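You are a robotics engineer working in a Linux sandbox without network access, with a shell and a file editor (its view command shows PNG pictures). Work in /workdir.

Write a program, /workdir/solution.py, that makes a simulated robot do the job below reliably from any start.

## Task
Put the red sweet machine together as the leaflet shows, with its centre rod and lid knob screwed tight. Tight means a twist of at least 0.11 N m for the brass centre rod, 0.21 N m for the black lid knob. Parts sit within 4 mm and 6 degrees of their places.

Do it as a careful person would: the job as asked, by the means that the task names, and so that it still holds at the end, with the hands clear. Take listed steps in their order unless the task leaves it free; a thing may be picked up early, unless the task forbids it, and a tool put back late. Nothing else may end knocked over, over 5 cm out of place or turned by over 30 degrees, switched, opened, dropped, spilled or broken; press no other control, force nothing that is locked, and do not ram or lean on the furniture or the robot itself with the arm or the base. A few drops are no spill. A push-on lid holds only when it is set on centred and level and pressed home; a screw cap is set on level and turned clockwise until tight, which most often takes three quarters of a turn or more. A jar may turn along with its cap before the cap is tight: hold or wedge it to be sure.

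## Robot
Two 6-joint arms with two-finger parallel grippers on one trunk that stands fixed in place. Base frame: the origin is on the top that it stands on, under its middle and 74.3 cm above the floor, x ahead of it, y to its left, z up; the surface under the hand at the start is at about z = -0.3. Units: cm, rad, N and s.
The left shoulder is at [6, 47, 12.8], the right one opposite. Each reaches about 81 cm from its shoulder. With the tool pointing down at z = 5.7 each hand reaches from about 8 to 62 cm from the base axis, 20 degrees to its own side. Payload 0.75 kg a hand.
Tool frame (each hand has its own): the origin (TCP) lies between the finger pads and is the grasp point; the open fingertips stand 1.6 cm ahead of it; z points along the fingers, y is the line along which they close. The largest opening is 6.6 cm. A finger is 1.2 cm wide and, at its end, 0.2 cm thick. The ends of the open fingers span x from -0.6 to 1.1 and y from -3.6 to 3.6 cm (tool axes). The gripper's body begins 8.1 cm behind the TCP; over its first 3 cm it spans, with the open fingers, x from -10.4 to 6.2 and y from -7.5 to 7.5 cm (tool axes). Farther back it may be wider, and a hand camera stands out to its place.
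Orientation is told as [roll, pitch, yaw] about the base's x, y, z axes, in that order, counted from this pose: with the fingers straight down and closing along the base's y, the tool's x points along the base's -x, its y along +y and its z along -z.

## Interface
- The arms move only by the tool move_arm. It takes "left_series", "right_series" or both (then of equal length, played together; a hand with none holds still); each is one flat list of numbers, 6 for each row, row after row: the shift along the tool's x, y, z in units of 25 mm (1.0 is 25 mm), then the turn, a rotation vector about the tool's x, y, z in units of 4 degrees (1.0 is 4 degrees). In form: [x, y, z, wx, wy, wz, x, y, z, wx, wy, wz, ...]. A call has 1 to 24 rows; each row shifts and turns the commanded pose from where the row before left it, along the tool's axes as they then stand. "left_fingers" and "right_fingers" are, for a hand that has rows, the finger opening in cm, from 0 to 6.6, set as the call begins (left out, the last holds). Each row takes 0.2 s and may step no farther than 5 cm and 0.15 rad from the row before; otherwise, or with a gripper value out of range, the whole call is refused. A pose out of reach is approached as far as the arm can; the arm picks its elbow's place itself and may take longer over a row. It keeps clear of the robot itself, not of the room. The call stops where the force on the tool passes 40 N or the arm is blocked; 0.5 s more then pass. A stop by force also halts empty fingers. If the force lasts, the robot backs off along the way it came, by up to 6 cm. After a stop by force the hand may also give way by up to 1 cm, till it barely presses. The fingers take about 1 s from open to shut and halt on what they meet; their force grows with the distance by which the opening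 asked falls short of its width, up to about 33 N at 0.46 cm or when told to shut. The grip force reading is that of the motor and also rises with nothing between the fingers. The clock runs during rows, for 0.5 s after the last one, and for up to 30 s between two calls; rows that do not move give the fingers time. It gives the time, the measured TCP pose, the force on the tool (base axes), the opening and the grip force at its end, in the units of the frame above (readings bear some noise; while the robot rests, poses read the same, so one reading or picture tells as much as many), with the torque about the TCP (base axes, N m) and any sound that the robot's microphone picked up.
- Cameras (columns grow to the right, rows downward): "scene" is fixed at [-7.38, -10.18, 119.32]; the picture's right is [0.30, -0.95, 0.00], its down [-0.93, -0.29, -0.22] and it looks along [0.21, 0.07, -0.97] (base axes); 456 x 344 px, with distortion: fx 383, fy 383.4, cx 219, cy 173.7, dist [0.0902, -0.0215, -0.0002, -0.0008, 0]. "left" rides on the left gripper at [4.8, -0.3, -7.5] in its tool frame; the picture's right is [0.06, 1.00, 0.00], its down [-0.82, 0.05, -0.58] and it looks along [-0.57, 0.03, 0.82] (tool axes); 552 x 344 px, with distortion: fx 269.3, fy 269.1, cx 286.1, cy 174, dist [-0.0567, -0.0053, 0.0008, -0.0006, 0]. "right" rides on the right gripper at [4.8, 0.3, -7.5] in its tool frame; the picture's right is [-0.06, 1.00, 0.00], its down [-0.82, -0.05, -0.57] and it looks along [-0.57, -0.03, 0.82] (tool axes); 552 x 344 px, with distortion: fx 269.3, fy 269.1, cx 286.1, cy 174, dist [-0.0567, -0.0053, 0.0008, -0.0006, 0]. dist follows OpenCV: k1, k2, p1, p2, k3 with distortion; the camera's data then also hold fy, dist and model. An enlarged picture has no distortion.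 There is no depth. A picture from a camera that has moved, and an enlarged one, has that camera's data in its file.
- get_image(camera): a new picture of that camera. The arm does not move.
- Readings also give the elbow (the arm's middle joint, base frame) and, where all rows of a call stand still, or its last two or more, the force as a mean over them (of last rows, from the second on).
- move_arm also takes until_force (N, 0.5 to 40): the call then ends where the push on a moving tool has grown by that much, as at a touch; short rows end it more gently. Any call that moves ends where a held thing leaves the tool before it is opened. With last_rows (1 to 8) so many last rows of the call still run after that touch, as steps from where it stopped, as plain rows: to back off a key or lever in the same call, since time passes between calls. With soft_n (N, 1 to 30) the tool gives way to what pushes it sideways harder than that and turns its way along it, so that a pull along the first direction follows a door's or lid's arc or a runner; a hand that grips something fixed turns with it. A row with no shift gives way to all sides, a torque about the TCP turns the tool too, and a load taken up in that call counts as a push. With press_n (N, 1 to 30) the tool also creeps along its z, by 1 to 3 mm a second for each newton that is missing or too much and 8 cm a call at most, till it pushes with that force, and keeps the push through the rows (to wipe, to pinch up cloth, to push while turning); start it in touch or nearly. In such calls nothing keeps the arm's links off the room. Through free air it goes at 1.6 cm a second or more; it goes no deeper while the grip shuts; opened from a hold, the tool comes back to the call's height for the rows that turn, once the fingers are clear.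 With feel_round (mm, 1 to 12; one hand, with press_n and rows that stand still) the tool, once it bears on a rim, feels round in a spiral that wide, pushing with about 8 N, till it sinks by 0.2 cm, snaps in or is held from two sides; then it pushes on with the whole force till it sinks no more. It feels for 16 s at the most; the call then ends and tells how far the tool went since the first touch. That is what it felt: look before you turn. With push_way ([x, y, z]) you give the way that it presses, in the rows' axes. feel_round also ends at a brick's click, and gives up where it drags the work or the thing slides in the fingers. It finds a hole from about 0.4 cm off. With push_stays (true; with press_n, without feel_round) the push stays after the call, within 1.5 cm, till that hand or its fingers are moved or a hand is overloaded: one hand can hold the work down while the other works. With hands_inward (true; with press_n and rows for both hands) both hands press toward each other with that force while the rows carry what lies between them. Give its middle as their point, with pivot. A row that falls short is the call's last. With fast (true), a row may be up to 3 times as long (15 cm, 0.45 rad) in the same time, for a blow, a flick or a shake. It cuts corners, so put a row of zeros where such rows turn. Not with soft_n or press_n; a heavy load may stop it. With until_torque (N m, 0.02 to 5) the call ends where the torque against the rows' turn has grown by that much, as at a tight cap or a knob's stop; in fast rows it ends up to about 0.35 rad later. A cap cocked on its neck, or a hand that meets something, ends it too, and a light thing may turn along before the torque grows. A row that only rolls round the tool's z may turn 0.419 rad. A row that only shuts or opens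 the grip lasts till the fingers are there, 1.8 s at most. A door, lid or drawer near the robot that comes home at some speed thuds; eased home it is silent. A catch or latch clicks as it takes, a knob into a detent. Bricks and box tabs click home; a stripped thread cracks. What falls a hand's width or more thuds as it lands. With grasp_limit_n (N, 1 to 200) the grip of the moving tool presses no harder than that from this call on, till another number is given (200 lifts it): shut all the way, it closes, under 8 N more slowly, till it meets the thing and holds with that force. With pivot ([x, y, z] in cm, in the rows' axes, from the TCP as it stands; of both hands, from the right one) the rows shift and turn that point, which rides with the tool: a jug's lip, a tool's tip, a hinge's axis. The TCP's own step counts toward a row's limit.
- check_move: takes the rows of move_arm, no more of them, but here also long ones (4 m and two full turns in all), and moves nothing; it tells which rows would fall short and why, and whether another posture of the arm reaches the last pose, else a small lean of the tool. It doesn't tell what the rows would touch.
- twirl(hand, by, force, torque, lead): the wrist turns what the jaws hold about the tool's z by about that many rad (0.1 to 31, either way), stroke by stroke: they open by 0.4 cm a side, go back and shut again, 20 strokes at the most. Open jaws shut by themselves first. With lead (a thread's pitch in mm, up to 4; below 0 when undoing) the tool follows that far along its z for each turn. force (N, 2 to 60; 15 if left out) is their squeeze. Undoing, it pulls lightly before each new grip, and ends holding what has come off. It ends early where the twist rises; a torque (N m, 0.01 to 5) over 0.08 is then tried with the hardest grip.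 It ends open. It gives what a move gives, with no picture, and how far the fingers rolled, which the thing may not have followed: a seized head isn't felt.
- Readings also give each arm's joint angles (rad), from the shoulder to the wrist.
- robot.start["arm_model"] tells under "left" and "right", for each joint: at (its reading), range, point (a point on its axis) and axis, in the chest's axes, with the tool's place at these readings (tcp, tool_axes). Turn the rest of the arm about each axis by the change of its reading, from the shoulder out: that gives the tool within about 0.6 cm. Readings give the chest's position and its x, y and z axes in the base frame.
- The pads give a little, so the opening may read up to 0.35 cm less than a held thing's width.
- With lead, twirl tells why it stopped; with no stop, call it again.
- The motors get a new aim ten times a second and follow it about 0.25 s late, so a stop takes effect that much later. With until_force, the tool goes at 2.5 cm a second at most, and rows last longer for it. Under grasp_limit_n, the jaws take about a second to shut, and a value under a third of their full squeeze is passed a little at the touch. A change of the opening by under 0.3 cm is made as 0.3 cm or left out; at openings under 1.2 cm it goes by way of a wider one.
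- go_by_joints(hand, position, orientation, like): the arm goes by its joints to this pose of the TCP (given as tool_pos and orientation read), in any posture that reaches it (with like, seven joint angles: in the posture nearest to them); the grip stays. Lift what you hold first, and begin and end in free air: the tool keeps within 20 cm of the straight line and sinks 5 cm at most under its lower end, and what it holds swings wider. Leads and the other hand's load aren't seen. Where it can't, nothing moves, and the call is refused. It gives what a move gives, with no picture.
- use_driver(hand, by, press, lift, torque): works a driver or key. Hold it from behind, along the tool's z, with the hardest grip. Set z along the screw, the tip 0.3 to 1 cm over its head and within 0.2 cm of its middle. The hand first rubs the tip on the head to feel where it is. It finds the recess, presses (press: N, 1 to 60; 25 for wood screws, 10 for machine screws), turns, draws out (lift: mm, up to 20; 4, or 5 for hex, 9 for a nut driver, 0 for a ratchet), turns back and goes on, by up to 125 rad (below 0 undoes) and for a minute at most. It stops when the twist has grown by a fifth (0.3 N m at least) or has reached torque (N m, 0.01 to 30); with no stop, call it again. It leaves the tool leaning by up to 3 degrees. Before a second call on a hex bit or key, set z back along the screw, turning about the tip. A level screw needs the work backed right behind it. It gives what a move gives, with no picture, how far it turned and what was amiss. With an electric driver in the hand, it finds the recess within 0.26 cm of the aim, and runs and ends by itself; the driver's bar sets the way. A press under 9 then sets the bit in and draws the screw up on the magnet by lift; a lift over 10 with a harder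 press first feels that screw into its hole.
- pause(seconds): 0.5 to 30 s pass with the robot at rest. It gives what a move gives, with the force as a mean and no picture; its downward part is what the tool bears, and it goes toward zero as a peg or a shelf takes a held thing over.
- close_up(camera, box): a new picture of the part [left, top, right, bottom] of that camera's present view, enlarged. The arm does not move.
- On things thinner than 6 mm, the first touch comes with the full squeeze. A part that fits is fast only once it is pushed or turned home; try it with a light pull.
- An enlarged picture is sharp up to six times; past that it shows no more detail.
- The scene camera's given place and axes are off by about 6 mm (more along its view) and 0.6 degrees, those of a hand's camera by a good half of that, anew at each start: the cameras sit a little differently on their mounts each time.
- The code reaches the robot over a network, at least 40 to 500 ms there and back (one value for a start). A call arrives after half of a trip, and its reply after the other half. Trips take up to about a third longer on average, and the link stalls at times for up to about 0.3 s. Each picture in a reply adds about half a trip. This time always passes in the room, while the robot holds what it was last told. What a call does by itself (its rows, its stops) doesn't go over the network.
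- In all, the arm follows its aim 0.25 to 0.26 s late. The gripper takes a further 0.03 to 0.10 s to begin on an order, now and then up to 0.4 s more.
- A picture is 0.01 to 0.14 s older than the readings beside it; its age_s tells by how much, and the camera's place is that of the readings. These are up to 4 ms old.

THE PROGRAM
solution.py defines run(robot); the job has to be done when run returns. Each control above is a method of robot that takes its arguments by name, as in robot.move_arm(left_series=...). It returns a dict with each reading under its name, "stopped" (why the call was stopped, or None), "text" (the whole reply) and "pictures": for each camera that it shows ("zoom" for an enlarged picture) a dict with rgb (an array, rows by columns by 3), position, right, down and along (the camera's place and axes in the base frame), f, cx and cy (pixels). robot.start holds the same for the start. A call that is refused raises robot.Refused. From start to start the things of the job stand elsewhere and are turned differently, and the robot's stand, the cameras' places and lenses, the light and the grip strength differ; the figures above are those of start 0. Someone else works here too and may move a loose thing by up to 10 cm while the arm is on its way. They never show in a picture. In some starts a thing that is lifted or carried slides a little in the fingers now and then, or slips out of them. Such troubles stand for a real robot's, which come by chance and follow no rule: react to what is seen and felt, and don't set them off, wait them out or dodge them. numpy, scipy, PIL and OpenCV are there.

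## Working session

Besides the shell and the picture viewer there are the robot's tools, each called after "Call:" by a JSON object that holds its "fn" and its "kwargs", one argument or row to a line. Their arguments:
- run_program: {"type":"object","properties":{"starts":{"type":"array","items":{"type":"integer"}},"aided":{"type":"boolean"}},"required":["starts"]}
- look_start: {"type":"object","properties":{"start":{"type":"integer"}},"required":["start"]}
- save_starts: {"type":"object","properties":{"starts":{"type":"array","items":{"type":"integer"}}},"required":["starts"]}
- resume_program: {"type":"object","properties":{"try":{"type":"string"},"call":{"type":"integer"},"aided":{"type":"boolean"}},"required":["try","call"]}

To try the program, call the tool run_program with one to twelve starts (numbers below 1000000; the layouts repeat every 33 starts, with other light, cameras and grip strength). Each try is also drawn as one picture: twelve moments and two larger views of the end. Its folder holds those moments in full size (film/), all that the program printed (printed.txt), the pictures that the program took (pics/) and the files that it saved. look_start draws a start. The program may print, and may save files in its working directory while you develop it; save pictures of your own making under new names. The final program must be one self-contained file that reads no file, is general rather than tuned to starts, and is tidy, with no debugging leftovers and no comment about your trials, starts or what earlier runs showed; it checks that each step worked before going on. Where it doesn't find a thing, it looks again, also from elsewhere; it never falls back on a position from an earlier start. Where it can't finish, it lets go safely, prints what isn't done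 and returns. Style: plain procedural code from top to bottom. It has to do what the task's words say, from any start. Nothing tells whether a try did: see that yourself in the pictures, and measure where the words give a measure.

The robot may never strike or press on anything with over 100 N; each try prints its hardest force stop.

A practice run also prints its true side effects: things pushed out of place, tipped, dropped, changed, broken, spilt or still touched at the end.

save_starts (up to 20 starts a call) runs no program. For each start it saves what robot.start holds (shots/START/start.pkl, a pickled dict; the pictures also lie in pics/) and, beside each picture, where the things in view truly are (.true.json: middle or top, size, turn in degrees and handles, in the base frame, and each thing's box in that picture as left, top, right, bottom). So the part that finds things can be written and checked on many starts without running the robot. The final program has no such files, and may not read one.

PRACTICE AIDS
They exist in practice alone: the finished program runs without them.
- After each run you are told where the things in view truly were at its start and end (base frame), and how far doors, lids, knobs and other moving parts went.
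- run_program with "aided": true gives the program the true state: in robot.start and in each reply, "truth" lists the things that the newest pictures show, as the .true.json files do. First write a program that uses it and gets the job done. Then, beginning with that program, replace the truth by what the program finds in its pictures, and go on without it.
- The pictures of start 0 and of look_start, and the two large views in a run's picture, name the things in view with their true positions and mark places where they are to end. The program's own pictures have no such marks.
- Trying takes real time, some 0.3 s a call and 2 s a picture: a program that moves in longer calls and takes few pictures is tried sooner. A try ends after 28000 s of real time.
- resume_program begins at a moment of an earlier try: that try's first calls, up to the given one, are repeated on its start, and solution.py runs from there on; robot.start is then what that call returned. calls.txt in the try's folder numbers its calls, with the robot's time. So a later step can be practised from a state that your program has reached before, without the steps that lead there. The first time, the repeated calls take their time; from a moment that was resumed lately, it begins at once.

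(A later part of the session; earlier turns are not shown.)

View /workdir/runs/042_start147/film.png

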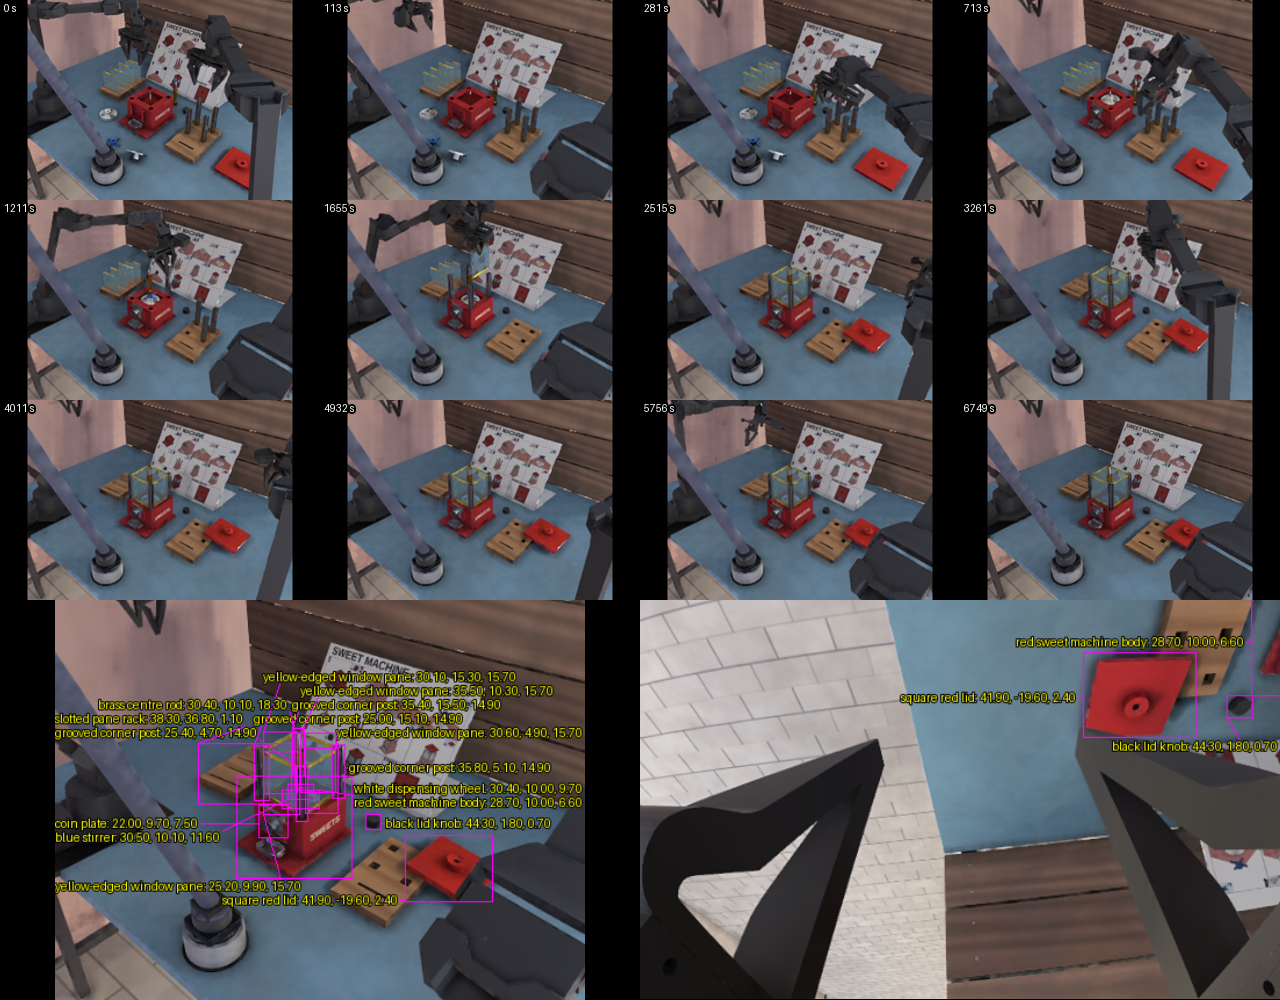

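```bash
cd /workdir; wc -l dev/s*_*.py; cat dev/s6_find.py
```

```text
  333 dev/s1_geom.py
  295 dev/s2_plan.py
  207 dev/s3_motion.py
  339 dev/s4_vision.py
  137 dev/s5_calib.py
  265 dev/s6_find.py
  268 dev/s7_job.py
   94 dev/s8_screw.py
   71 dev/s9_main.py
 2009 total
# ---------------------------------------------------------------- finding things on the table

TABLE = (np.array([26, -4, 0]), 32, 56)  # an area: its middle and half sizes
# The seats of the parts in their racks, for either turn of the rack.
RACKS = {"post": [shift(x, y, 0.6) for x in (-3.5, 3.5) for y in (-7.2, -0.5, 0.5, 7.2)],
         "pane": [shift(0, y, 0.6) for y in (-7.7, -2.7, 2.7, 7.7)]}
LARGEST_FIRST = ("leaflet", "post rack", "post", "pane rack", "pane",
                 "lid", "wheel", "rod", "coin plate", "stirrer", "knob")


def survey(robot, area, count):
    """Pictures from high above, count from each free hand, that show an area from several sides."""
    spots = lattice(*area[1:], 0, 3) + area[0] + (0, 0, 1)
    views, need = [], np.ones(len(spots))

    def shown(view):
        way = view["pose"][:3, 3] - spots
        return in_sight(view, spots) * np.clip((70 - np.linalg.norm(way, axis=1)) / 30, 0, 1) * (unit(way)[:, 2] > 0.5)

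    def gain(option):
        _, view, share = option
        own_side = np.clip(0.6 + spots[:, 1] / SHOULDER[view["camera"]][1, 3], 0.2, 1)
        return share @ (need * own_side) * min([1] + [apart(view["pose"], old["pose"])[0] / 15 for old in views])

    for hand in [hand for hand in HANDS if not ARM[hand]["held"]]:
        park(robot, OTHER[hand])
        postures = [q for spot in DICE.choice(spots, 80) for q, way in viewpoints(hand, spot, (32, 48), 50)
                    if unit(way)[2] > 0.6 and clearance(hand, q) > 4]
        options = [(q, view, shown(view)) for q in postures for view in [sight(hand, q)]]
        for _ in range(count if options else 0):
            travel(robot, hand, max(options, key=gain)[0])
            views.append(photograph(robot, hand, spots, 5))
            need *= 1 - 0.55 * shown(views[-1])
    return views


def red_heaps(views):
    """The two spots of the table over which the views show the most red, in a bulk like the body's."""
    spots = lattice(*TABLE[1:], 0, 1.5) + TABLE[0]
    bulk = np.array([(4.5 * np.cos(angle), 4.5 * np.sin(angle), z) for angle in circle(5) for z in (2, 6, 10)])
    points = (spots[:, None] + bulk).reshape(-1, 3)
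    seen, red = np.zeros((2, len(points)))
    for view in views:
        shown = in_sight(view, points)
        columns, rows = project(view, points[shown]).astype(int).T
        colours = view["tone"][rows, columns]
        red[shown] += np.clip((colours[:, 0] / colours[:, 1:].max(1) - 1.2) / 0.15, 0, 1)
        seen += shown
    score = red.reshape(len(spots), -1).sum(1) / (seen.reshape(len(spots), -1).sum(1) + 8)
    first = spots[score > 0.9 * score.max() - 1e-9]
    first = first[np.linalg.norm(first - spots[score.argmax()], axis=1) < 6].mean(0)
    return first, spots[np.argmax(score * (np.linalg.norm(spots - first, axis=1) > 15))]


def busy_blocks(views, area, fringe):
    """The middles of an area's 5 cm squares within fringe of where most views show edges of no known thing."""
    spots = lattice(*area[1:], 0, 1) + area[0] + (0, 0, 0.8)
    seen, busy = np.zeros((2, len(spots)))
    for view in views:
        shown = in_sight(view, spots)
        columns, rows = project(view, spots[shown]).astype(int).T
        rough = np.linalg.norm(cv2.morphologyEx(view["tone"], cv2.MORPH_GRADIENT, np.ones((3, 3))), axis=2)
        plain = np.uint8(rough < max(11, 3 * np.median(np.r_[0, rough[rows, columns]])))
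        to_edge = cv2.distanceTransform(plain, cv2.DIST_L2, 3)[rows, columns]
        busy[shown] += to_edge < 0.9 * pixels_per_cm(view, spots[shown])
        seen += shown
    busy = np.uint8((busy > 0.7 * seen) & (free_space(spots, ("clutter",)) > 0.7))
    cores = cv2.erode(busy.reshape(2 * area[2] + 1, -1), np.ones((3, 3)), borderValue=0)
    return 5 * np.unique(np.round(spots[cv2.dilate(cores, np.ones((2 * fringe + 1,) * 2)).ravel() > 0] / 5), axis=0)


def stances(kind, rest, pitch):
    """A resting pose, centred on the origin and turned in steps that shift its rim by pitch."""
    step = pitch / radius_of(kind, rest)
    alike = 1 if rest[2, 2] < 0.99 else SEAT[kind][2] if kind in SEAT else 2
    yaws = np.arange(-0.6, 0.6, step) - np.pi / 2 if kind == "leaflet" else np.arange(0, 2 * np.pi / alike, step)
    return [turn(z=yaw) @ frame(apply(rest, middle_of(kind)) * (-1, -1, 0)) @ rest for yaw in yaws]


def table_guesses(name, views, area, rests):
    """(score, pose) of the best match in each part of the area that may hold the thing."""
    kind, found = kind_of(name), []
    pitch, fringe = (1.0, 3) if BOUNDS[kind][1] > 8 else (0.5, 0)
    poses = [T for rest in rests for T in stances(kind, rest, 1.8 * pitch)]
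    for block in lattice(10, 30, 0, 5) + (62, 0, 0) if kind == "leaflet" else busy_blocks(views, area, fringe):
        spots = lattice(3, 3, 0, pitch) + block + (0, 0, 1.1)
        spots = spots[free_space(spots, ("clutter",)) > 1]
        if len(spots):
            clearest = sorted(views, key=lambda view: -in_sight(view, spots).sum() * pixels_per_cm(view, block))[:5]
            shifts = (spots - block) * (1, 1, 0)
            found.append(match(name, [frame(block) @ T for T in poses], shifts, clearest, 1.3 * pitch))
    return found


def vacant(kind, seats):
    """The seats that no part of this kind is known to fill."""
    filled = [pose_of(name) for name, thing in THING.items() if thing["kind"] == kind and thing["pose"] is not None]
    return [T for T in seats if all(apart(T, other)[0] > 2 for other in filled)]


def seat_guesses(name, views, seats):
    return [(match(name, [T], lattice(0.8, 0.8, 0, 0.4), views, 0.7)[0], T) for T in vacant(kind_of(name), seats)]


def likeliest(kind, found, count):
    """The best of these (score, pose) that lie apart from each other."""
    kept, middle, gap = [], middle_of(kind), 0.9 if kind in RACKS else 2.9
    for score, T in sorted(found, key=lambda guess: -guess[0]):
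        if all(np.linalg.norm(apply(T, middle) - apply(other, middle)) > gap for _, other in kept):
            kept.append((score, T))
    return kept[:count]


def match_toppled(name, T, views, pitch):
    """(score, pose) for a toppled part within a few pitches of the pose T, however it has rolled."""
    middle = frame(middle_of(kind_of(name)))
    poses = [T @ middle @ turn(*lean) @ turn(z=roll / 4) @ inv(middle)
             for lean in lattice(2, 2, 0, 1) * pitch / 6 for roll in circle(6)]
    return match(name, poses, pitch * lattice(2, 2, 5, 1) @ T[:3, :3].T, views, 1.6 * pitch)


def toppled_guesses(name, views, last):
    """(score, pose) for a tall part that has toppled from its last pose, whatever it now leans or lies on."""
    kind, shifts = kind_of(name), lattice(3.6, 3.6, 1.2, 0.6)
    found = [match(name, [frame((*last[:2, 3], 1.5), rot(lean)) @ turn(z=yaw_of(last))], shifts, views, 0.9)
             for lean in lattice(1.8, 1.8, 0, 0.15) if np.linalg.norm(lean) < 1.85]
    found = [(score, T) for score, T in found if np.percentile(free_space(apply(T, SKIN[kind]), ("clutter",)), 25) > 0]
    return [match_toppled(name, T, views, 0.3) for _, T in likeliest(kind, found, 3)]


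def guesses(name, views, area):
    """Yields (score, pose) for where a thing may be: at or below its last place, in its rack, toppled, on the table."""
    def filling(T):
        scores = [score for score, _ in seat_guesses(content + " 1", views, [T @ seat for seat in RACKS[content]])]
        return sum(sorted(scores)[-4:]) / 4

    kind, last = kind_of(name), THING[name].get("last")
    rack, content = THING.get(kind + " rack", {}).get("pose"), kind.removesuffix(" rack")
    if last is not None:
        goals = [pose_of("body") @ nearest_goal(kind, place, last) for place in places(kind)] if kind in SEAT else []
        yield from seat_guesses(name, views, [last] + [T for T in goals if np.hypot(*(T - last)[:2, 3]) < 2])
    if rack is not None:
        yield from likeliest(kind, seat_guesses(name, views, [rack @ seat for seat in RACKS[kind]]), 3)
    if kind in TALL:
        lasts = [thing["last"] for thing in THING.values() if thing["kind"] == kind and thing.get("last") is not None]
        yield from likeliest(kind, [guess for T in vacant(kind, lasts) for guess in toppled_guesses(name, views, T)], 2)
    if last is not None or kind not in RACKS:
        found = table_guesses(name, views, area, RESTING[kind][:1] if last is None else RESTING[kind])
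        if content != kind:
            found = [(score + filling(T), T) for score, T in likeliest(kind, found, 10)]
        yield from likeliest(kind, found, 3)


def confirm(robot, name, T):
    """Look closely, from two sides, whether a thing is near the pose T. If so, note where it is."""
    kind = kind_of(name)
    points, middle = apply(T, SKIN[kind]), frame(apply(T, middle_of(kind)))
    hand, views = free_hand(middle[:3, 3]), []
    park(robot, OTHER[hand])
    for _ in range(2):
        go_and_see(robot, hand, points, (22, 36 + BOUNDS[kind][1]), from_new_side(views, points, 0.8))
        views.append(photograph(robot, hand, points, 2))
    if kind in TALL and T[2, 2] < 0.99:
        T = match_toppled(name, T, views, 0.2)[1]
    yaws = np.linspace(-2.1, 2.1, 15) * (0.2 if kind in RACKS else 1) / radius_of(kind, T)
    if kind == "coin plate":  # it is nearly square
        yaws = np.r_[yaws, yaws + np.pi / 2]
    T = fit_resting(name, [middle @ turn(z=yaw) @ inv(middle) @ T for yaw in yaws], views)["pose"]
    fits = [fit_one_view(name, T, view) for view in views]
    if min(fit["share"] for fit in fits) > 0.45 and sum(fit["share"] for fit in fits) > 1.1:
        THING[name].update(pose=T, lost=False)
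    return not THING[name]["lost"]


def find_machine(robot):
    """Look for the machine in ever wider bounds around where it stood."""
    mark, views = landmark()[0], []
    for slack in (2, 12, 12, 16, 16):
        hand = free_hand(pose_of("body")[:3, 3] + DICE.uniform(-20, 20, 3))
        park(robot, OTHER[hand])
        go_and_see(robot, hand, deck_points(), (24 + slack / 2, 45), from_new_side(views, deck_points(), 0.8), (mark,))
        views.append(sight(hand))
        if machine_view(robot, hand, mark, slack):
            THING["body"]["lost"] = False
            return
    raise Trouble("the machine can't be found")


def lost_things():
    """Forget where the lost things were, and name them. A rack and its parts are lost together."""
    for kind in RACKS:
        loose = [thing for thing in THING.values() if thing["kind"].startswith(kind) and not thing.get("fitted")]
        if any(thing.get("lost") for thing in loose):
            for thing in loose:
                thing["lost"] = True
    lost = [name for name, thing in THING.items() if thing.get("lost")]
    for name in lost:
        if THING[name]["pose"] is not None:
            THING[name].update(last=pose_of(name), pose=None)
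    return lost


def find_lost_things(robot, views=None):
    """Search for lost things: in these views or where they last were, and then all over the table."""
    if THING["body"].get("lost") and SIGHTINGS:
        find_machine(robot)
    area = next(((np.round(points_of(name).mean(0) * (1, 1, 0)), 20, 20) for name, thing in THING.items()
                 if thing.get("lost") and thing["pose"] is not None), TABLE)
    THING["clutter"]["pose"] = np.eye(4)
    for _ in range(3):
        lost = lost_things()
        if lost:
            views = views or survey(robot, area, 7 if area is TABLE else 3)
            lost = [name for name in lost if not any(confirm(robot, name, T) for _, T in guesses(name, views, area))]
            views, area = None, TABLE
    THING["clutter"]["pose"] = None
    if lost:
        raise Trouble(f"the {lost[0]} can't be found")


def find_body(robot):
    """Find the body by its colour, and calibrate one arm on it. Returns that arm."""
    views = [make_view(camera, picture) for camera, picture in robot.start["pictures"].items()]
    for count in (0, 3, 3):
        for hand in HANDS:
            park(robot, hand)
        views += [photograph(robot, "scene")] + (survey(robot, TABLE, count) if count else [])
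        for spot in red_heaps(views):
            THING["body"]["pose"] = frame(spot)
            if calibrate(robot, free_hand(spot)):
                return free_hand(spot)
            THING["body"]["pose"] = None
            SIGHTINGS.clear()
    raise Trouble("the body can't be found")


def find_front(views):
    """The deck looks alike from four sides; the base plate, the rails and the tray tell which is the front."""
    turns = [pose_of("body") @ turn(z=angle) for angle in circle(4)]
    THING["body"]["kind"] = "front"
    scores = [match("body", [T], lattice(0.2, 0.2, 0, 0.2), views, 0.6)[0] for T in turns]
    THING["body"].update(kind="body", pose=turns[np.argmax(scores)])


def calibrate_arms(robot):
    SIGHTINGS.clear()
    THING.update({"room": dict(kind="room", pose=np.eye(4)), "body": dict(kind="body", pose=None),
                  "clutter": dict(kind="clutter", pose=np.eye(4)),
                  "tall clutter": dict(kind="clutter", pose=shift(58, 0, 13))})
    if not calibrate(robot, OTHER[find_body(robot)]):
        raise Trouble("one of the cameras can't make out the body")
    return True


def find_parts(robot):
    views = survey(robot, TABLE, 7)
    find_front(views)
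    for kind in LARGEST_FIRST:
        for name in [f"{kind} {number}" for number in (1, 2, 3, 4)] if kind in RACKS else [kind]:
            THING.setdefault(name, dict(kind=kind, pose=None, lost=True, tried=[], doubts=0))
    find_lost_things(robot, views)
    del THING["tall clutter"]
    return True
```

```bash
cd /workdir; cat dev/s9_main.py; cat dev/build.py; cat dev/e13.py
```

```text
# ---------------------------------------------------------------- the job

def get_clear(robot, hand):
    """Draw the hand out of a tight spot: upward with a part, backward without."""
    arm, T = ARM[hand], tool(hand)
    if not arm["held"] and "grasp" in arm and arm["width"] < arm["grasp"]["width"] + 0.5:
        follow(robot, hand, [arm["q"]] * 4, **{hand + "_fingers": arm["grasp"]["opening"]})
    best, widest = None, clearance(hand, arm["q"])
    for distance in range(1, 16):
        pose = shift(z=distance) @ T if arm["held"] else T @ shift(z=-distance)
        q = reach(hand, pose, -0.12)
        if q is None or widest > 1.5:
            break
        if clearance(hand, q) > widest + 0.1:
            best, widest = pose, clearance(hand, q)
    if best is not None:
        glide(robot, hand, best, pace=0.5)
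    park(robot, hand)


def persist(robot, step, *details):
    """Repeat a step till it is done. After a mishap, get the hands clear and look for what has gone astray."""
    mishap = None
    for _ in range(12):
        try:
            if mishap:
                for hand in HANDS:
                    get_clear(robot, hand)
                find_lost_things(robot)
                mishap = None
            if step(robot, *details):
                return
        except Trouble as trouble:
            print("Trying again:", trouble)
            mishap = trouble
    raise mishap or Trouble("a part gets no nearer to its place")


def let_go(robot):
    """Put down what is still held, and take both hands clear."""
    for hand, arm in ARM.items():
        try:
            get_clear(robot, hand)
            name = arm["held"]
            if name:
                spots = [THING[name]["home"]] + free_spots(name)
                best = cheapest([(strain(hand, pick_poses(kind_of(name), spot, arm["grasp"])), spot) for spot in spots],
                                lambda spot: pick_room(name, spot, hand, arm["grasp"]))
                if best:
                    set_down(robot, hand, best[1])
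        except Trouble as trouble:
            print(f"The {hand} hand isn't clear:", trouble)


def run(robot):
    wake(robot)
    to_do = list(SEAT)
    try:
        persist(robot, calibrate_arms)
        persist(robot, find_parts)
        while to_do:
            kind = to_do[0]
            for place in hardest_first(kind):
                persist(robot, advance, kind, place)
            if kind in TWIST:
                persist(robot, screw_tight, kind)
            to_do.pop(0)
        print("The sweet machine is assembled.")
    except Trouble as trouble:
        print(f"Stopped because {trouble}. Not done: {', '.join(to_do)}.")
    let_go(robot)
"""build.py [test.py [state.pkl]] -> ../solution.py"""
import sys,base64,os,glob
d=os.path.dirname(os.path.abspath(__file__))
src=''.join(open(f).read() for f in sorted(glob.glob(d+'/s[0-9]_*.py'))).rstrip()+'\n'
if len(sys.argv)>1:
    src+=open(d+'/truth.py').read()+open(d+'/dbg.py').read()
    src+='STATE=%r\n'%(base64.b64encode(open(sys.argv[2],'rb').read()) if len(sys.argv)>2 else None)+open(d+'/'+sys.argv[1]).read()
open(d+'/../solution.py','w').write(src); compile(src,'solution.py','exec')
# whole job, with some parts let go on purpose just after lifting
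PICKS={}
@wrap
def _pick(old,robot,hand,name,grasp):
    fresh=not holder(name) and name not in PICKS
    old(robot,hand,name,grasp)
    if fresh:
        PICKS[name]=1; k=kind_of(name); n=sum(kind_of(x)==k for x in PICKS)
        if (k,n) in (('post',1),('post',3),('pane',4),('rod',1)):
            THING[name].update(pose=pose_of(name),lost=True); ARM[hand]['held']=None
            set_fingers(robot,hand,grasp['width']+0.3,6); say('DROPPED',name,pose_of(name)[:3,3])
            raise Trouble('drop '+name)
@wrap
def _find_lost_things(old,*a):
    try: return old(*a)
    except Trouble as t:
        DBG['nf']=DBG.get('nf',0)+("can't be found" in str(t))
        if DBG['nf']>1: raise RuntimeError(str(t))
        raise
```

```bash
cd /workdir; cat dev/s4_vision.py
```

```text
# ---------------------------------------------------------------- pictures, and fitting shapes to their edges

def camera_pose(picture):
    axes = np.array([picture["right"], picture["down"], picture["along"]]).T
    return frame(picture["position"], Rotation.from_matrix(axes).as_matrix())


def lens_of(picture):
    return dict(focal=np.array([picture["f"], picture.get("fy", picture["f"])]),
                centre=np.array([picture["cx"], picture["cy"]]),
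                dist=np.array(picture.get("dist", np.zeros(5)), float), size=np.array(picture["rgb"].shape[1::-1]))


def sight(camera, q=None):
    """A camera's lens, its pose and the arms that may block it, now or with its arm in posture q."""
    balls = [arm_balls(hand, q, OPEN) if hand == camera and q is not None else arm_balls(hand) for hand in HANDS]
    centres, radii = np.vstack([b[0] for b in balls]), np.concatenate([b[1] for b in balls])
    pose = SCENE["pose"] if camera == "scene" else tool(camera, q) @ ARM[camera]["eye"]
    beyond = np.linalg.norm(centres - pose[:3, 3], axis=1) > radii + 1.5
    lens = SCENE["lens"] if camera == "scene" else ARM[camera]["lens"]
    return dict(lens, camera=camera, pose=pose, blocks=(apply(inv(pose), centres[beyond]), radii[beyond] + 0.2))


def make_view(camera, picture):
    tone = cv2.GaussianBlur(16 * np.sqrt(picture["rgb"].astype(np.float32) + 4), (0, 0), 0.8)
    return dict(sight(camera), **lens_of(picture), tone=tone)


def project(view, points):
    local = apply(inv(view["pose"]), points)
    flat = local[..., :2] / np.maximum(local[..., 2:], 1e-3)
    if view["dist"].any():
        k1, k2, p1, p2, _ = view["dist"]
        square = np.minimum((flat ** 2).sum(-1, keepdims=True), 2.5)
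        flat = flat * (1 + k1 * square + k2 * square ** 2 + 2 * np.clip(flat, -2, 2) @ [[p2], [p1]]) + square * (p2, p1)
    return flat * view["focal"] + view["centre"]


def photograph(robot, camera, points=None, margin=1.0):
    """A picture, enlarged on these points if any are given."""
    if points is None:
        return make_view(camera, take_readings(robot.get_image(camera=camera))["pictures"][camera])
    whole = sight(camera)
    pixels = project(whole, points)
    inside = in_picture(whole, pixels)
    if not inside.any():
        return photograph(robot, camera)
    rim = margin * whole["focal"] / np.linalg.norm(points[inside] - whole["pose"][:3, 3], axis=1).mean()
    low, high = pixels[inside].min(0) - rim, pixels[inside].max(0) + rim
    half = np.maximum((high - low) / 2, whole["size"] / 12)
    corners = np.clip([(low + high) / 2 - half, (low + high) / 2 + half], 0, whole["size"])
    reply = robot.close_up(camera=camera, box=[int(value) for value in corners.ravel()])
    return make_view(camera, take_readings(reply)["pictures"]["zoom"])


def in_picture(view, pixels):
    return ((pixels > 3) & (pixels < view["size"] - 4)).all(-1)


def stroke(a, b, pitch=0.5, radius=0.0):
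    """Edge samples along a line: rows of point, direction and the signed radius of a rod whose contour is meant."""
    a, b = np.array(a, float), np.array(b, float)
    count = int(np.linalg.norm(b - a) / pitch) + 2
    points = a + (b - a) * (np.arange(count)[:, None] + 0.75) / (count + 0.5)
    return np.hstack([points, np.tile(np.r_[unit(b - a), radius], (count, 1))])


def contours(a, b, radius):
    return np.vstack([stroke(a, b, 0.4, side * radius) for side in (-1, 1)])


def outline(corners, z, pitch=0.5):
    return np.vstack([stroke((*corners[i - 1], z), (*corners[i], z), pitch) for i in range(len(corners))])


def rectangle(half_x, half_y, z, x=0.0, y=0.0, pitch=0.5):
    return outline([(x + i * half_x, y + j * half_y) for i, j in CORNERS], z, pitch)


def uprights(corners, bottom, top, pitch=0.5):
    return np.vstack([stroke((x, y, bottom), (x, y, top), pitch) for x, y in corners])


def cage(half_x, half_y, bottom, top, pitch=0.5):
    return np.vstack([rectangle(half_x, half_y, bottom, pitch=pitch), rectangle(half_x, half_y, top, pitch=pitch),
                      uprights(np.multiply(CORNERS, (half_x, half_y)), bottom, top, pitch)])


def ring(radius, z, x=0.0, y=0.0):
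    a = circle(int(16 + 10 * radius))
    return np.c_[x + radius * np.cos(a), y + radius * np.sin(a), z + 0 * a, -np.sin(a), np.cos(a), 0 * a, 0 * a]


def moved_edges(T, edges):
    return np.hstack([apply(T, edges[:, :3]), edges[:, 3:6] @ T[:3, :3].T, edges[:, 6:]])


def all_round(edges, count):
    return np.vstack([moved_edges(turn(z=angle), edges) for angle in circle(count)])


POST_PROFILE = [apply(turn(z=angle), (x, y, 0))[:2] for angle in circle(4)
                for x, y in ((0.8, -0.25), (0.4, -0.25), (0.4, 0.25), (0.8, 0.25), (0.8, 0.8))]
YELLOW_BAR_TOPS = (0.8, PANE_HEIGHT - 0.2)
EDGES = {
    "body": [rectangle(6.7, 6.7, DECK, pitch=0.8), rectangle(3.9, 3.9, DECK, pitch=0.7), ring(0.3, SPINDLE_TOP),
             all_round(rectangle(0.83, 0.83, DECK, SOCKET, SOCKET), 4),
             uprights(np.multiply(CORNERS, 6.7), 2, DECK, 1)],
    "front": [rectangle(7.8, 9.5, z, y=-1.7, pitch=1) for z in (0, 1.2)]
             + [rectangle(3, 2, 3, y=-8.8), uprights([(-3.6, -7.9), (3.6, -7.9)], 5, 9.45)],
    "coin plate": [cage(2.95, 0.29, 0, 5.5, 0.4)],
    "wheel": [ring(3.75, 1), ring(3.75, 0), ring(1.19, 2.4), ring(0.55, 2.4), all_round(ring(1, 1, 2.5), 3)],
    "stirrer": [ring(1.19, 1.4), ring(0.55, 1.4), ring(1.19, 0),
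                all_round(contours((1.2, 0, 0.25), (3.3, 0, 0.25), 0.26), 4)],
    "rod": [ring(1.08, 0), ring(1.08, 1.5), ring(0.98, 5.5), ring(0.98, 8.3), ring(0.3, 12)],
    "post": [outline(POST_PROFILE, POST_LENGTH), outline(POST_PROFILE, 0),
             uprights(np.multiply(CORNERS, 0.8), 0, POST_LENGTH),
             all_round(uprights([(0.8, -0.25), (0.8, 0.25)], 0, POST_LENGTH, 1), 4)],
    "pane": [cage(4.75, 0.15, 0, PANE_HEIGHT)] + [cage(4.15, 0.16, top - 0.6, top) for top in YELLOW_BAR_TOPS],
    "lid": [cage(6.6, 6.6, 0, 1.2, 0.7), ring(1.8, 2.8), ring(0.68, 2.8)],
    "knob": [ring(1.56, 1.75), ring(1.56, 0.05)],
    "post rack": [cage(6, 10, 0, 2, 1)],
    "pane rack": [cage(6.2, 10, 0, 2.6, 1)],
    "leaflet": [moved_edges(shift(0, -2.2, 13.4) @ turn(x=np.pi / 3), rectangle(21, 15.1, 0, pitch=1.5))],
}
EDGES = {kind: np.vstack(edges + [contours((x, y, z - half), (x, y, z + half), radius)
                                  for x, y, z, radius, _, half, is_round in SHAPE[kind] if is_round])
         for kind, edges in EDGES.items()}


def hidden_by(kind, T, points, eye, grow):
    """Which points a shape, grown by that much, hides from the eye."""
    solids, back = SHAPE[kind], inv(T)
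    origin = apply(back, eye) - solids[:, :3]
    ray = ((points - eye) @ back[:3, :3].T)[:, None] + 1e-9
    half = solids[:, 3:6] + grow
    first, second = (-half - origin) / ray, (half - origin) / ray
    enter, leave = np.minimum(first, second).max(2), np.maximum(first, second).min(2)
    a, b = (ray[..., :2] ** 2).sum(2), (ray[..., :2] * origin[:, :2]).sum(2)
    spread = np.sqrt(np.maximum(b * b - a * ((origin[:, :2] ** 2).sum(1) - half[:, 0] ** 2), 0))
    enter = np.where(solids[:, 6], np.maximum(enter, (-b - spread) / a), enter)
    leave = np.where(solids[:, 6], np.minimum(leave, (-b + spread) / a), leave)
    return (np.maximum(enter, 0) < np.minimum(leave, 1)).any(1)


def in_sight(view, points, ignore=()):
    """Which points lie in the picture with no arm or opaque thing in front of them."""
    seen = in_picture(view, project(view, points))
    local = apply(inv(view["pose"]), points[seen])
    centres, radii = view["blocks"]
    along = unit(local) @ centres.T
    near = (centres ** 2).sum(1) - along ** 2 < radii ** 2
    seen[seen] = ~(near & (along > 0) & (along < np.linalg.norm(local, axis=1)[:, None] + 0.2)).any(1)
    eye = view["pose"][:3, 3]
    rays = unit(points[seen] - eye)
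    for name, thing in THING.items() if len(rays) else ():
        kind = thing["kind"]
        if name not in ignore and kind not in ("pane", "clutter") and thing["pose"] is not None:
            T, (middle, radius) = pose_of(name), BOUNDS[kind]
            way = apply(T, middle) - eye
            if way @ way - max((rays @ way).max(), 0) ** 2 < radius ** 2:
                seen[seen] = ~hidden_by(kind, T, points[seen], eye, 0.05)
    return seen


def facing_edges(kind, T, eye):
    """The edges and contours of a shape at pose T that the shape itself doesn't hide from the eye."""
    edges = moved_edges(T, EDGES[kind])
    points, ways, radii = edges[:, :3], edges[:, 3:6], edges[:, 6:]
    side = np.cross(ways, eye - points)
    distance = np.linalg.norm(side, axis=1, keepdims=True)
    across = distance[:, 0] > np.maximum(0.14 * np.linalg.norm(eye - points, axis=1), np.abs(radii[:, 0]))
    sine = np.clip(radii / (distance + 1e-9), -1, 1)
    points += radii * (np.sqrt(1 - sine ** 2) * unit(side) + sine * np.cross(unit(side), ways))
    seen_through = (kind == "pane") & np.isin(EDGES[kind][:, 2], YELLOW_BAR_TOPS)  # a bar shows its far upper edge
    return edges[across & (hidden_by(kind, T, points, eye, -0.01) == seen_through)]


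def visible_edges(view, name, T):
    """Points, pixels and picture normals of the edges of a thing at pose T that this view shows."""
    edges = facing_edges(kind_of(name), T, view["pose"][:3, 3])
    edges = edges[in_sight(view, edges[:, :3], (name,))]
    pixels = project(view, edges[:, :3])
    along = unit(project(view, edges[:, :3] + 0.01 * edges[:, 3:6]) - pixels)
    return edges[:, :3], pixels, along[:, ::-1] * (-1, 1)


def pixels_per_cm(view, point):
    return view["focal"][0] / np.maximum(apply(inv(view["pose"]), point)[..., 2], 3)


def nearest_edges(view, pixels, normals, span):
    """Along each normal: the offset of the likeliest edge within span pixels, and whether there is one."""
    offsets = np.arange(-span - 1, span + 1.01, 0.5)
    grid = (pixels[:, None] + normals[:, None] * offsets[:, None]).astype(np.float32)
    profile = cv2.remap(view["tone"], grid[..., 0], grid[..., 1], cv2.INTER_LINEAR, borderMode=cv2.BORDER_REPLICATE)
    slope = np.linalg.norm(profile[:, 2:] - profile[:, :-2], axis=2)
    before, here, after, offsets = slope[:, :-2], slope[:, 1:-1], slope[:, 2:], offsets[2:-2]
    merit = np.minimum(here, 10 + 0.1 * here) * np.exp(-0.85 * (offsets / span) ** 2)
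    merit *= (here >= before) & (here > after) & (here > 3)
    best = (np.arange(len(pixels)), merit.argmax(1))
    fine = (after - before)[best] / np.maximum((2 * here - before - after)[best], 1e-6)
    return offsets[best[1]] + 0.25 * np.clip(fine, -1, 1), merit[best] > 0


def refine(name, T, views, spread, about=None, span=0.4):
    """Fit a thing's pose to the edges in the views.

    spread: how far it may plausibly shift and turn, in the frame about (by default level, at its middle).
    Returns the pose, the share and the number of its visible edge samples that fit, and the fit's information matrix.
    """
    centre = apply(T, middle_of(kind_of(name)))
    about = frame(centre) if about is None else about
    prior = np.diag(1 / np.maximum(spread, 1e-5) ** 2)
    change, start = np.zeros(6), inv(about) @ T
    for width in span * np.array([1, 0.7, 0.45, 0.3, 0.2, 0.15]):
        rows, misses, scales, total = [np.zeros((0, 6))], [[]], [[]], 0
        for view in views:
            points, pixels, normals = visible_edges(view, name, T)
            if len(points):
                search = max(width * pixels_per_cm(view, centre), 2.5)
                offsets, found = nearest_edges(view, pixels, normals, search)
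                local = apply(inv(view["pose"]), points)
                pull = np.c_[normals, -(normals * local[:, :2]).sum(1) / local[:, 2]] * view["focal"][0] / local[:, 2:]
                pull = pull @ (inv(about) @ view["pose"])[:3, :3].T
                rows.append(np.c_[pull, np.cross(apply(inv(about), points) - change[:3], pull)][found])
                misses.append(offsets[found])
                scales.append(np.full(found.sum(), max(search / 4, 0.02 * pixels_per_cm(view, centre))))
                total += len(points)
        rows, misses, scales = np.vstack(rows), np.concatenate(misses), np.concatenate(scales)
        step = np.zeros(6)
        for blur in (2, 1.5, 1, 1, 1):
            weights = 0.3 / ((blur * scales) ** 2 + (misses - rows @ step) ** 2)
            information = rows.T @ (rows * weights[:, None])
            step = np.linalg.solve(information + prior, rows.T @ (weights * misses) - prior @ change)
        change += step
        T = about @ twist(change) @ start
    count = int((np.abs(misses - rows @ step) < 1.6 * scales).sum())
    return dict(pose=T, share=count / max(total, 1), count=count, information=information)


def refine_around(name, T, views, spread, about=None):
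    """Refine from T and from a little aside of it, since a fit may cling to a neighbouring edge."""
    starts = [T] + [shift(0.22 * np.cos(angle), 0.22 * np.sin(angle)) @ T for angle in circle(5)]
    fits = [refine(name, start, views, spread, about, 0.25) for start in starts]
    return max(fits, key=lambda fit: fit["share"] + 0.05 * (fit is fits[0]))


def edge_maps(view, radius):
    """For eight directions: how clearly, in per cent, an edge passes within radius pixels, less the clutter around."""
    radius = min((1, 2, 3, 4, 6, 8, 12), key=lambda step: abs(step - radius))
    if ("maps", radius) not in view:
        tone = view["tone"] if radius < 3 else cv2.GaussianBlur(view["tone"], (0, 0), 1.0)
        dx, dy = cv2.Sobel(tone, -1, 1, 0, scale=1 / 8), cv2.Sobel(tone, -1, 0, 1, scale=1 / 8)
        slopes = [np.linalg.norm(dx * float(np.cos(a)) + dy * float(np.sin(a)), axis=2) for a in circle(16)[:8]]
        disc = cv2.getStructuringElement(cv2.MORPH_ELLIPSE, (2 * radius - 1,) * 2)
        maps = []
        for i in range(8):
            clear = np.maximum(slopes[i] - slopes[i - 4] - 0.7, 0)
            near = cv2.GaussianBlur(cv2.dilate(clear / (clear + 3), disc), (0, 0), 0.5 * radius)
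            maps.append(near - 0.7 * cv2.blur(near, (8 * radius + 5,) * 2))
        view["maps", radius] = np.round(100 * np.array(maps)).astype(np.int8)
    return view["maps", radius]


def match(name, poses, shifts, views, pitch):
    """Of these poses, each tried with all shifts: the one whose edges the views show best, and its score."""
    best = (-1, poses[0])
    squares = (shifts ** 2).sum(1)
    for T in poses:
        score, count = np.zeros(len(shifts)), 0.2 * len(views) * len(EDGES[kind_of(name)])
        for view in views:
            points, _, normals = visible_edges(view, name, T)
            if len(points):
                maps = edge_maps(view, 0.5 * pitch * pixels_per_cm(view, points.mean(0)))
                ways = np.round(np.arctan2(normals[:, 1], normals[:, 0]) * 8 / np.pi).astype(int) % 8
                pixels = np.clip(project(view, points + shifts[:, None]) + 0.5, 0, view["size"] - 1).astype(int)
                score += (maps[ways, pixels[..., 1], pixels[..., 0]] * in_picture(view, pixels)).sum(1)
                count += len(points)
        score *= (1 - 0.2 * squares / (squares.max() + 0.1)) / (100 * count)
        if score.max() > best[0]:
            best = (score.max(), frame(shifts[score.argmax()]) @ T)
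    return best


def fit_resting(name, poses, views):
    """Fit a thing that rests within a centimetre of one of these poses."""
    lean = 0.04 if kind_of(name) in ("post", "pane", "coin plate") else 0.004
    T = match(name, poses, lattice(1.05, 1.05, 0, 0.15), views, 0.25)[1]
    return refine(name, T, views, (0.5, 0.5, 0.1, lean, lean, 0.1), span=0.3)


def fit_one_view(name, T, view):
    """Let a fitted pose take up the small errors of one view."""
    return refine_around(name, T, [view], (0.15, 0.15, 0.05, 0.004, 0.004, 0.01))


def viewpoints(hand, target, distances, count=1500):
    """Postures in which the hand's camera has the target in the part of its picture that the fingers leave free."""
    eye, found = ARM[hand]["eye"], []
    for _ in range(count):
        yaw, tilt, roll, right, down = DICE.uniform((-np.pi, -1.3, -0.4, -0.5, -0.38), (np.pi, 0.4, 0.4, 0.5, -0.1))
        T = turn(z=yaw) @ turn(y=tilt) @ turn(x=roll) @ DOWN
        way = (T @ eye)[:3, :3] @ unit(np.array([right, down, 1])) * DICE.uniform(*distances)
        q = reach(hand, frame(target - way - (T @ eye)[:3, 3]) @ T, 0.05)
        if q is not None and q[2] > 0.6 and q[4] > 0.4 and abs(q[3]) < 1.7 and wrist_radius(q) > 11:
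            found.append((q, -way))
    return found


def from_new_side(views, points, steepness):
    """A preference for near viewpoints of that steepness that see the points from another side than these views do."""
    sides = [unit(view["pose"][:3, 3] - points.mean(0)) for view in views]
    return lambda way: (2 * abs(unit(way)[2] - steepness) + np.linalg.norm(way) / 30
                        + sum(2.5 * max(0, unit(way) @ side - 0.4) for side in sides))


def go_and_see(robot, hand, points, distances, preference, ignore=()):
    """Bring the hand's camera to where it sees the points. preference rates the vector from them to the camera."""
    def blocked(q):
        if clearance(hand, q, OPEN) < 3:
            return np.inf
        return 4 * (1 - in_sight(sight(hand, q), points[::len(points) // 60 + 1], ignore).mean())

    options = [(preference(way) + 0.08 * np.abs(q - ARM[hand]["q"]).max(), q)
               for q, way in viewpoints(hand, points.mean(0), distances)]
    for _ in range(5):
        best = cheapest(options, blocked)
        stops = best and route(hand, best[1])
        if stops or not best:
            break
        options = [option for option in options if np.abs(option[1] - best[1])[:3].max() > 0.3]
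    if not stops:
        raise Trouble(f"the {hand} camera finds no place to look from")
    travel(robot, hand, best[1], stops)
    if ARM[hand]["width"] < OPEN - 0.4:
        set_fingers(robot, hand, OPEN, 1)
```

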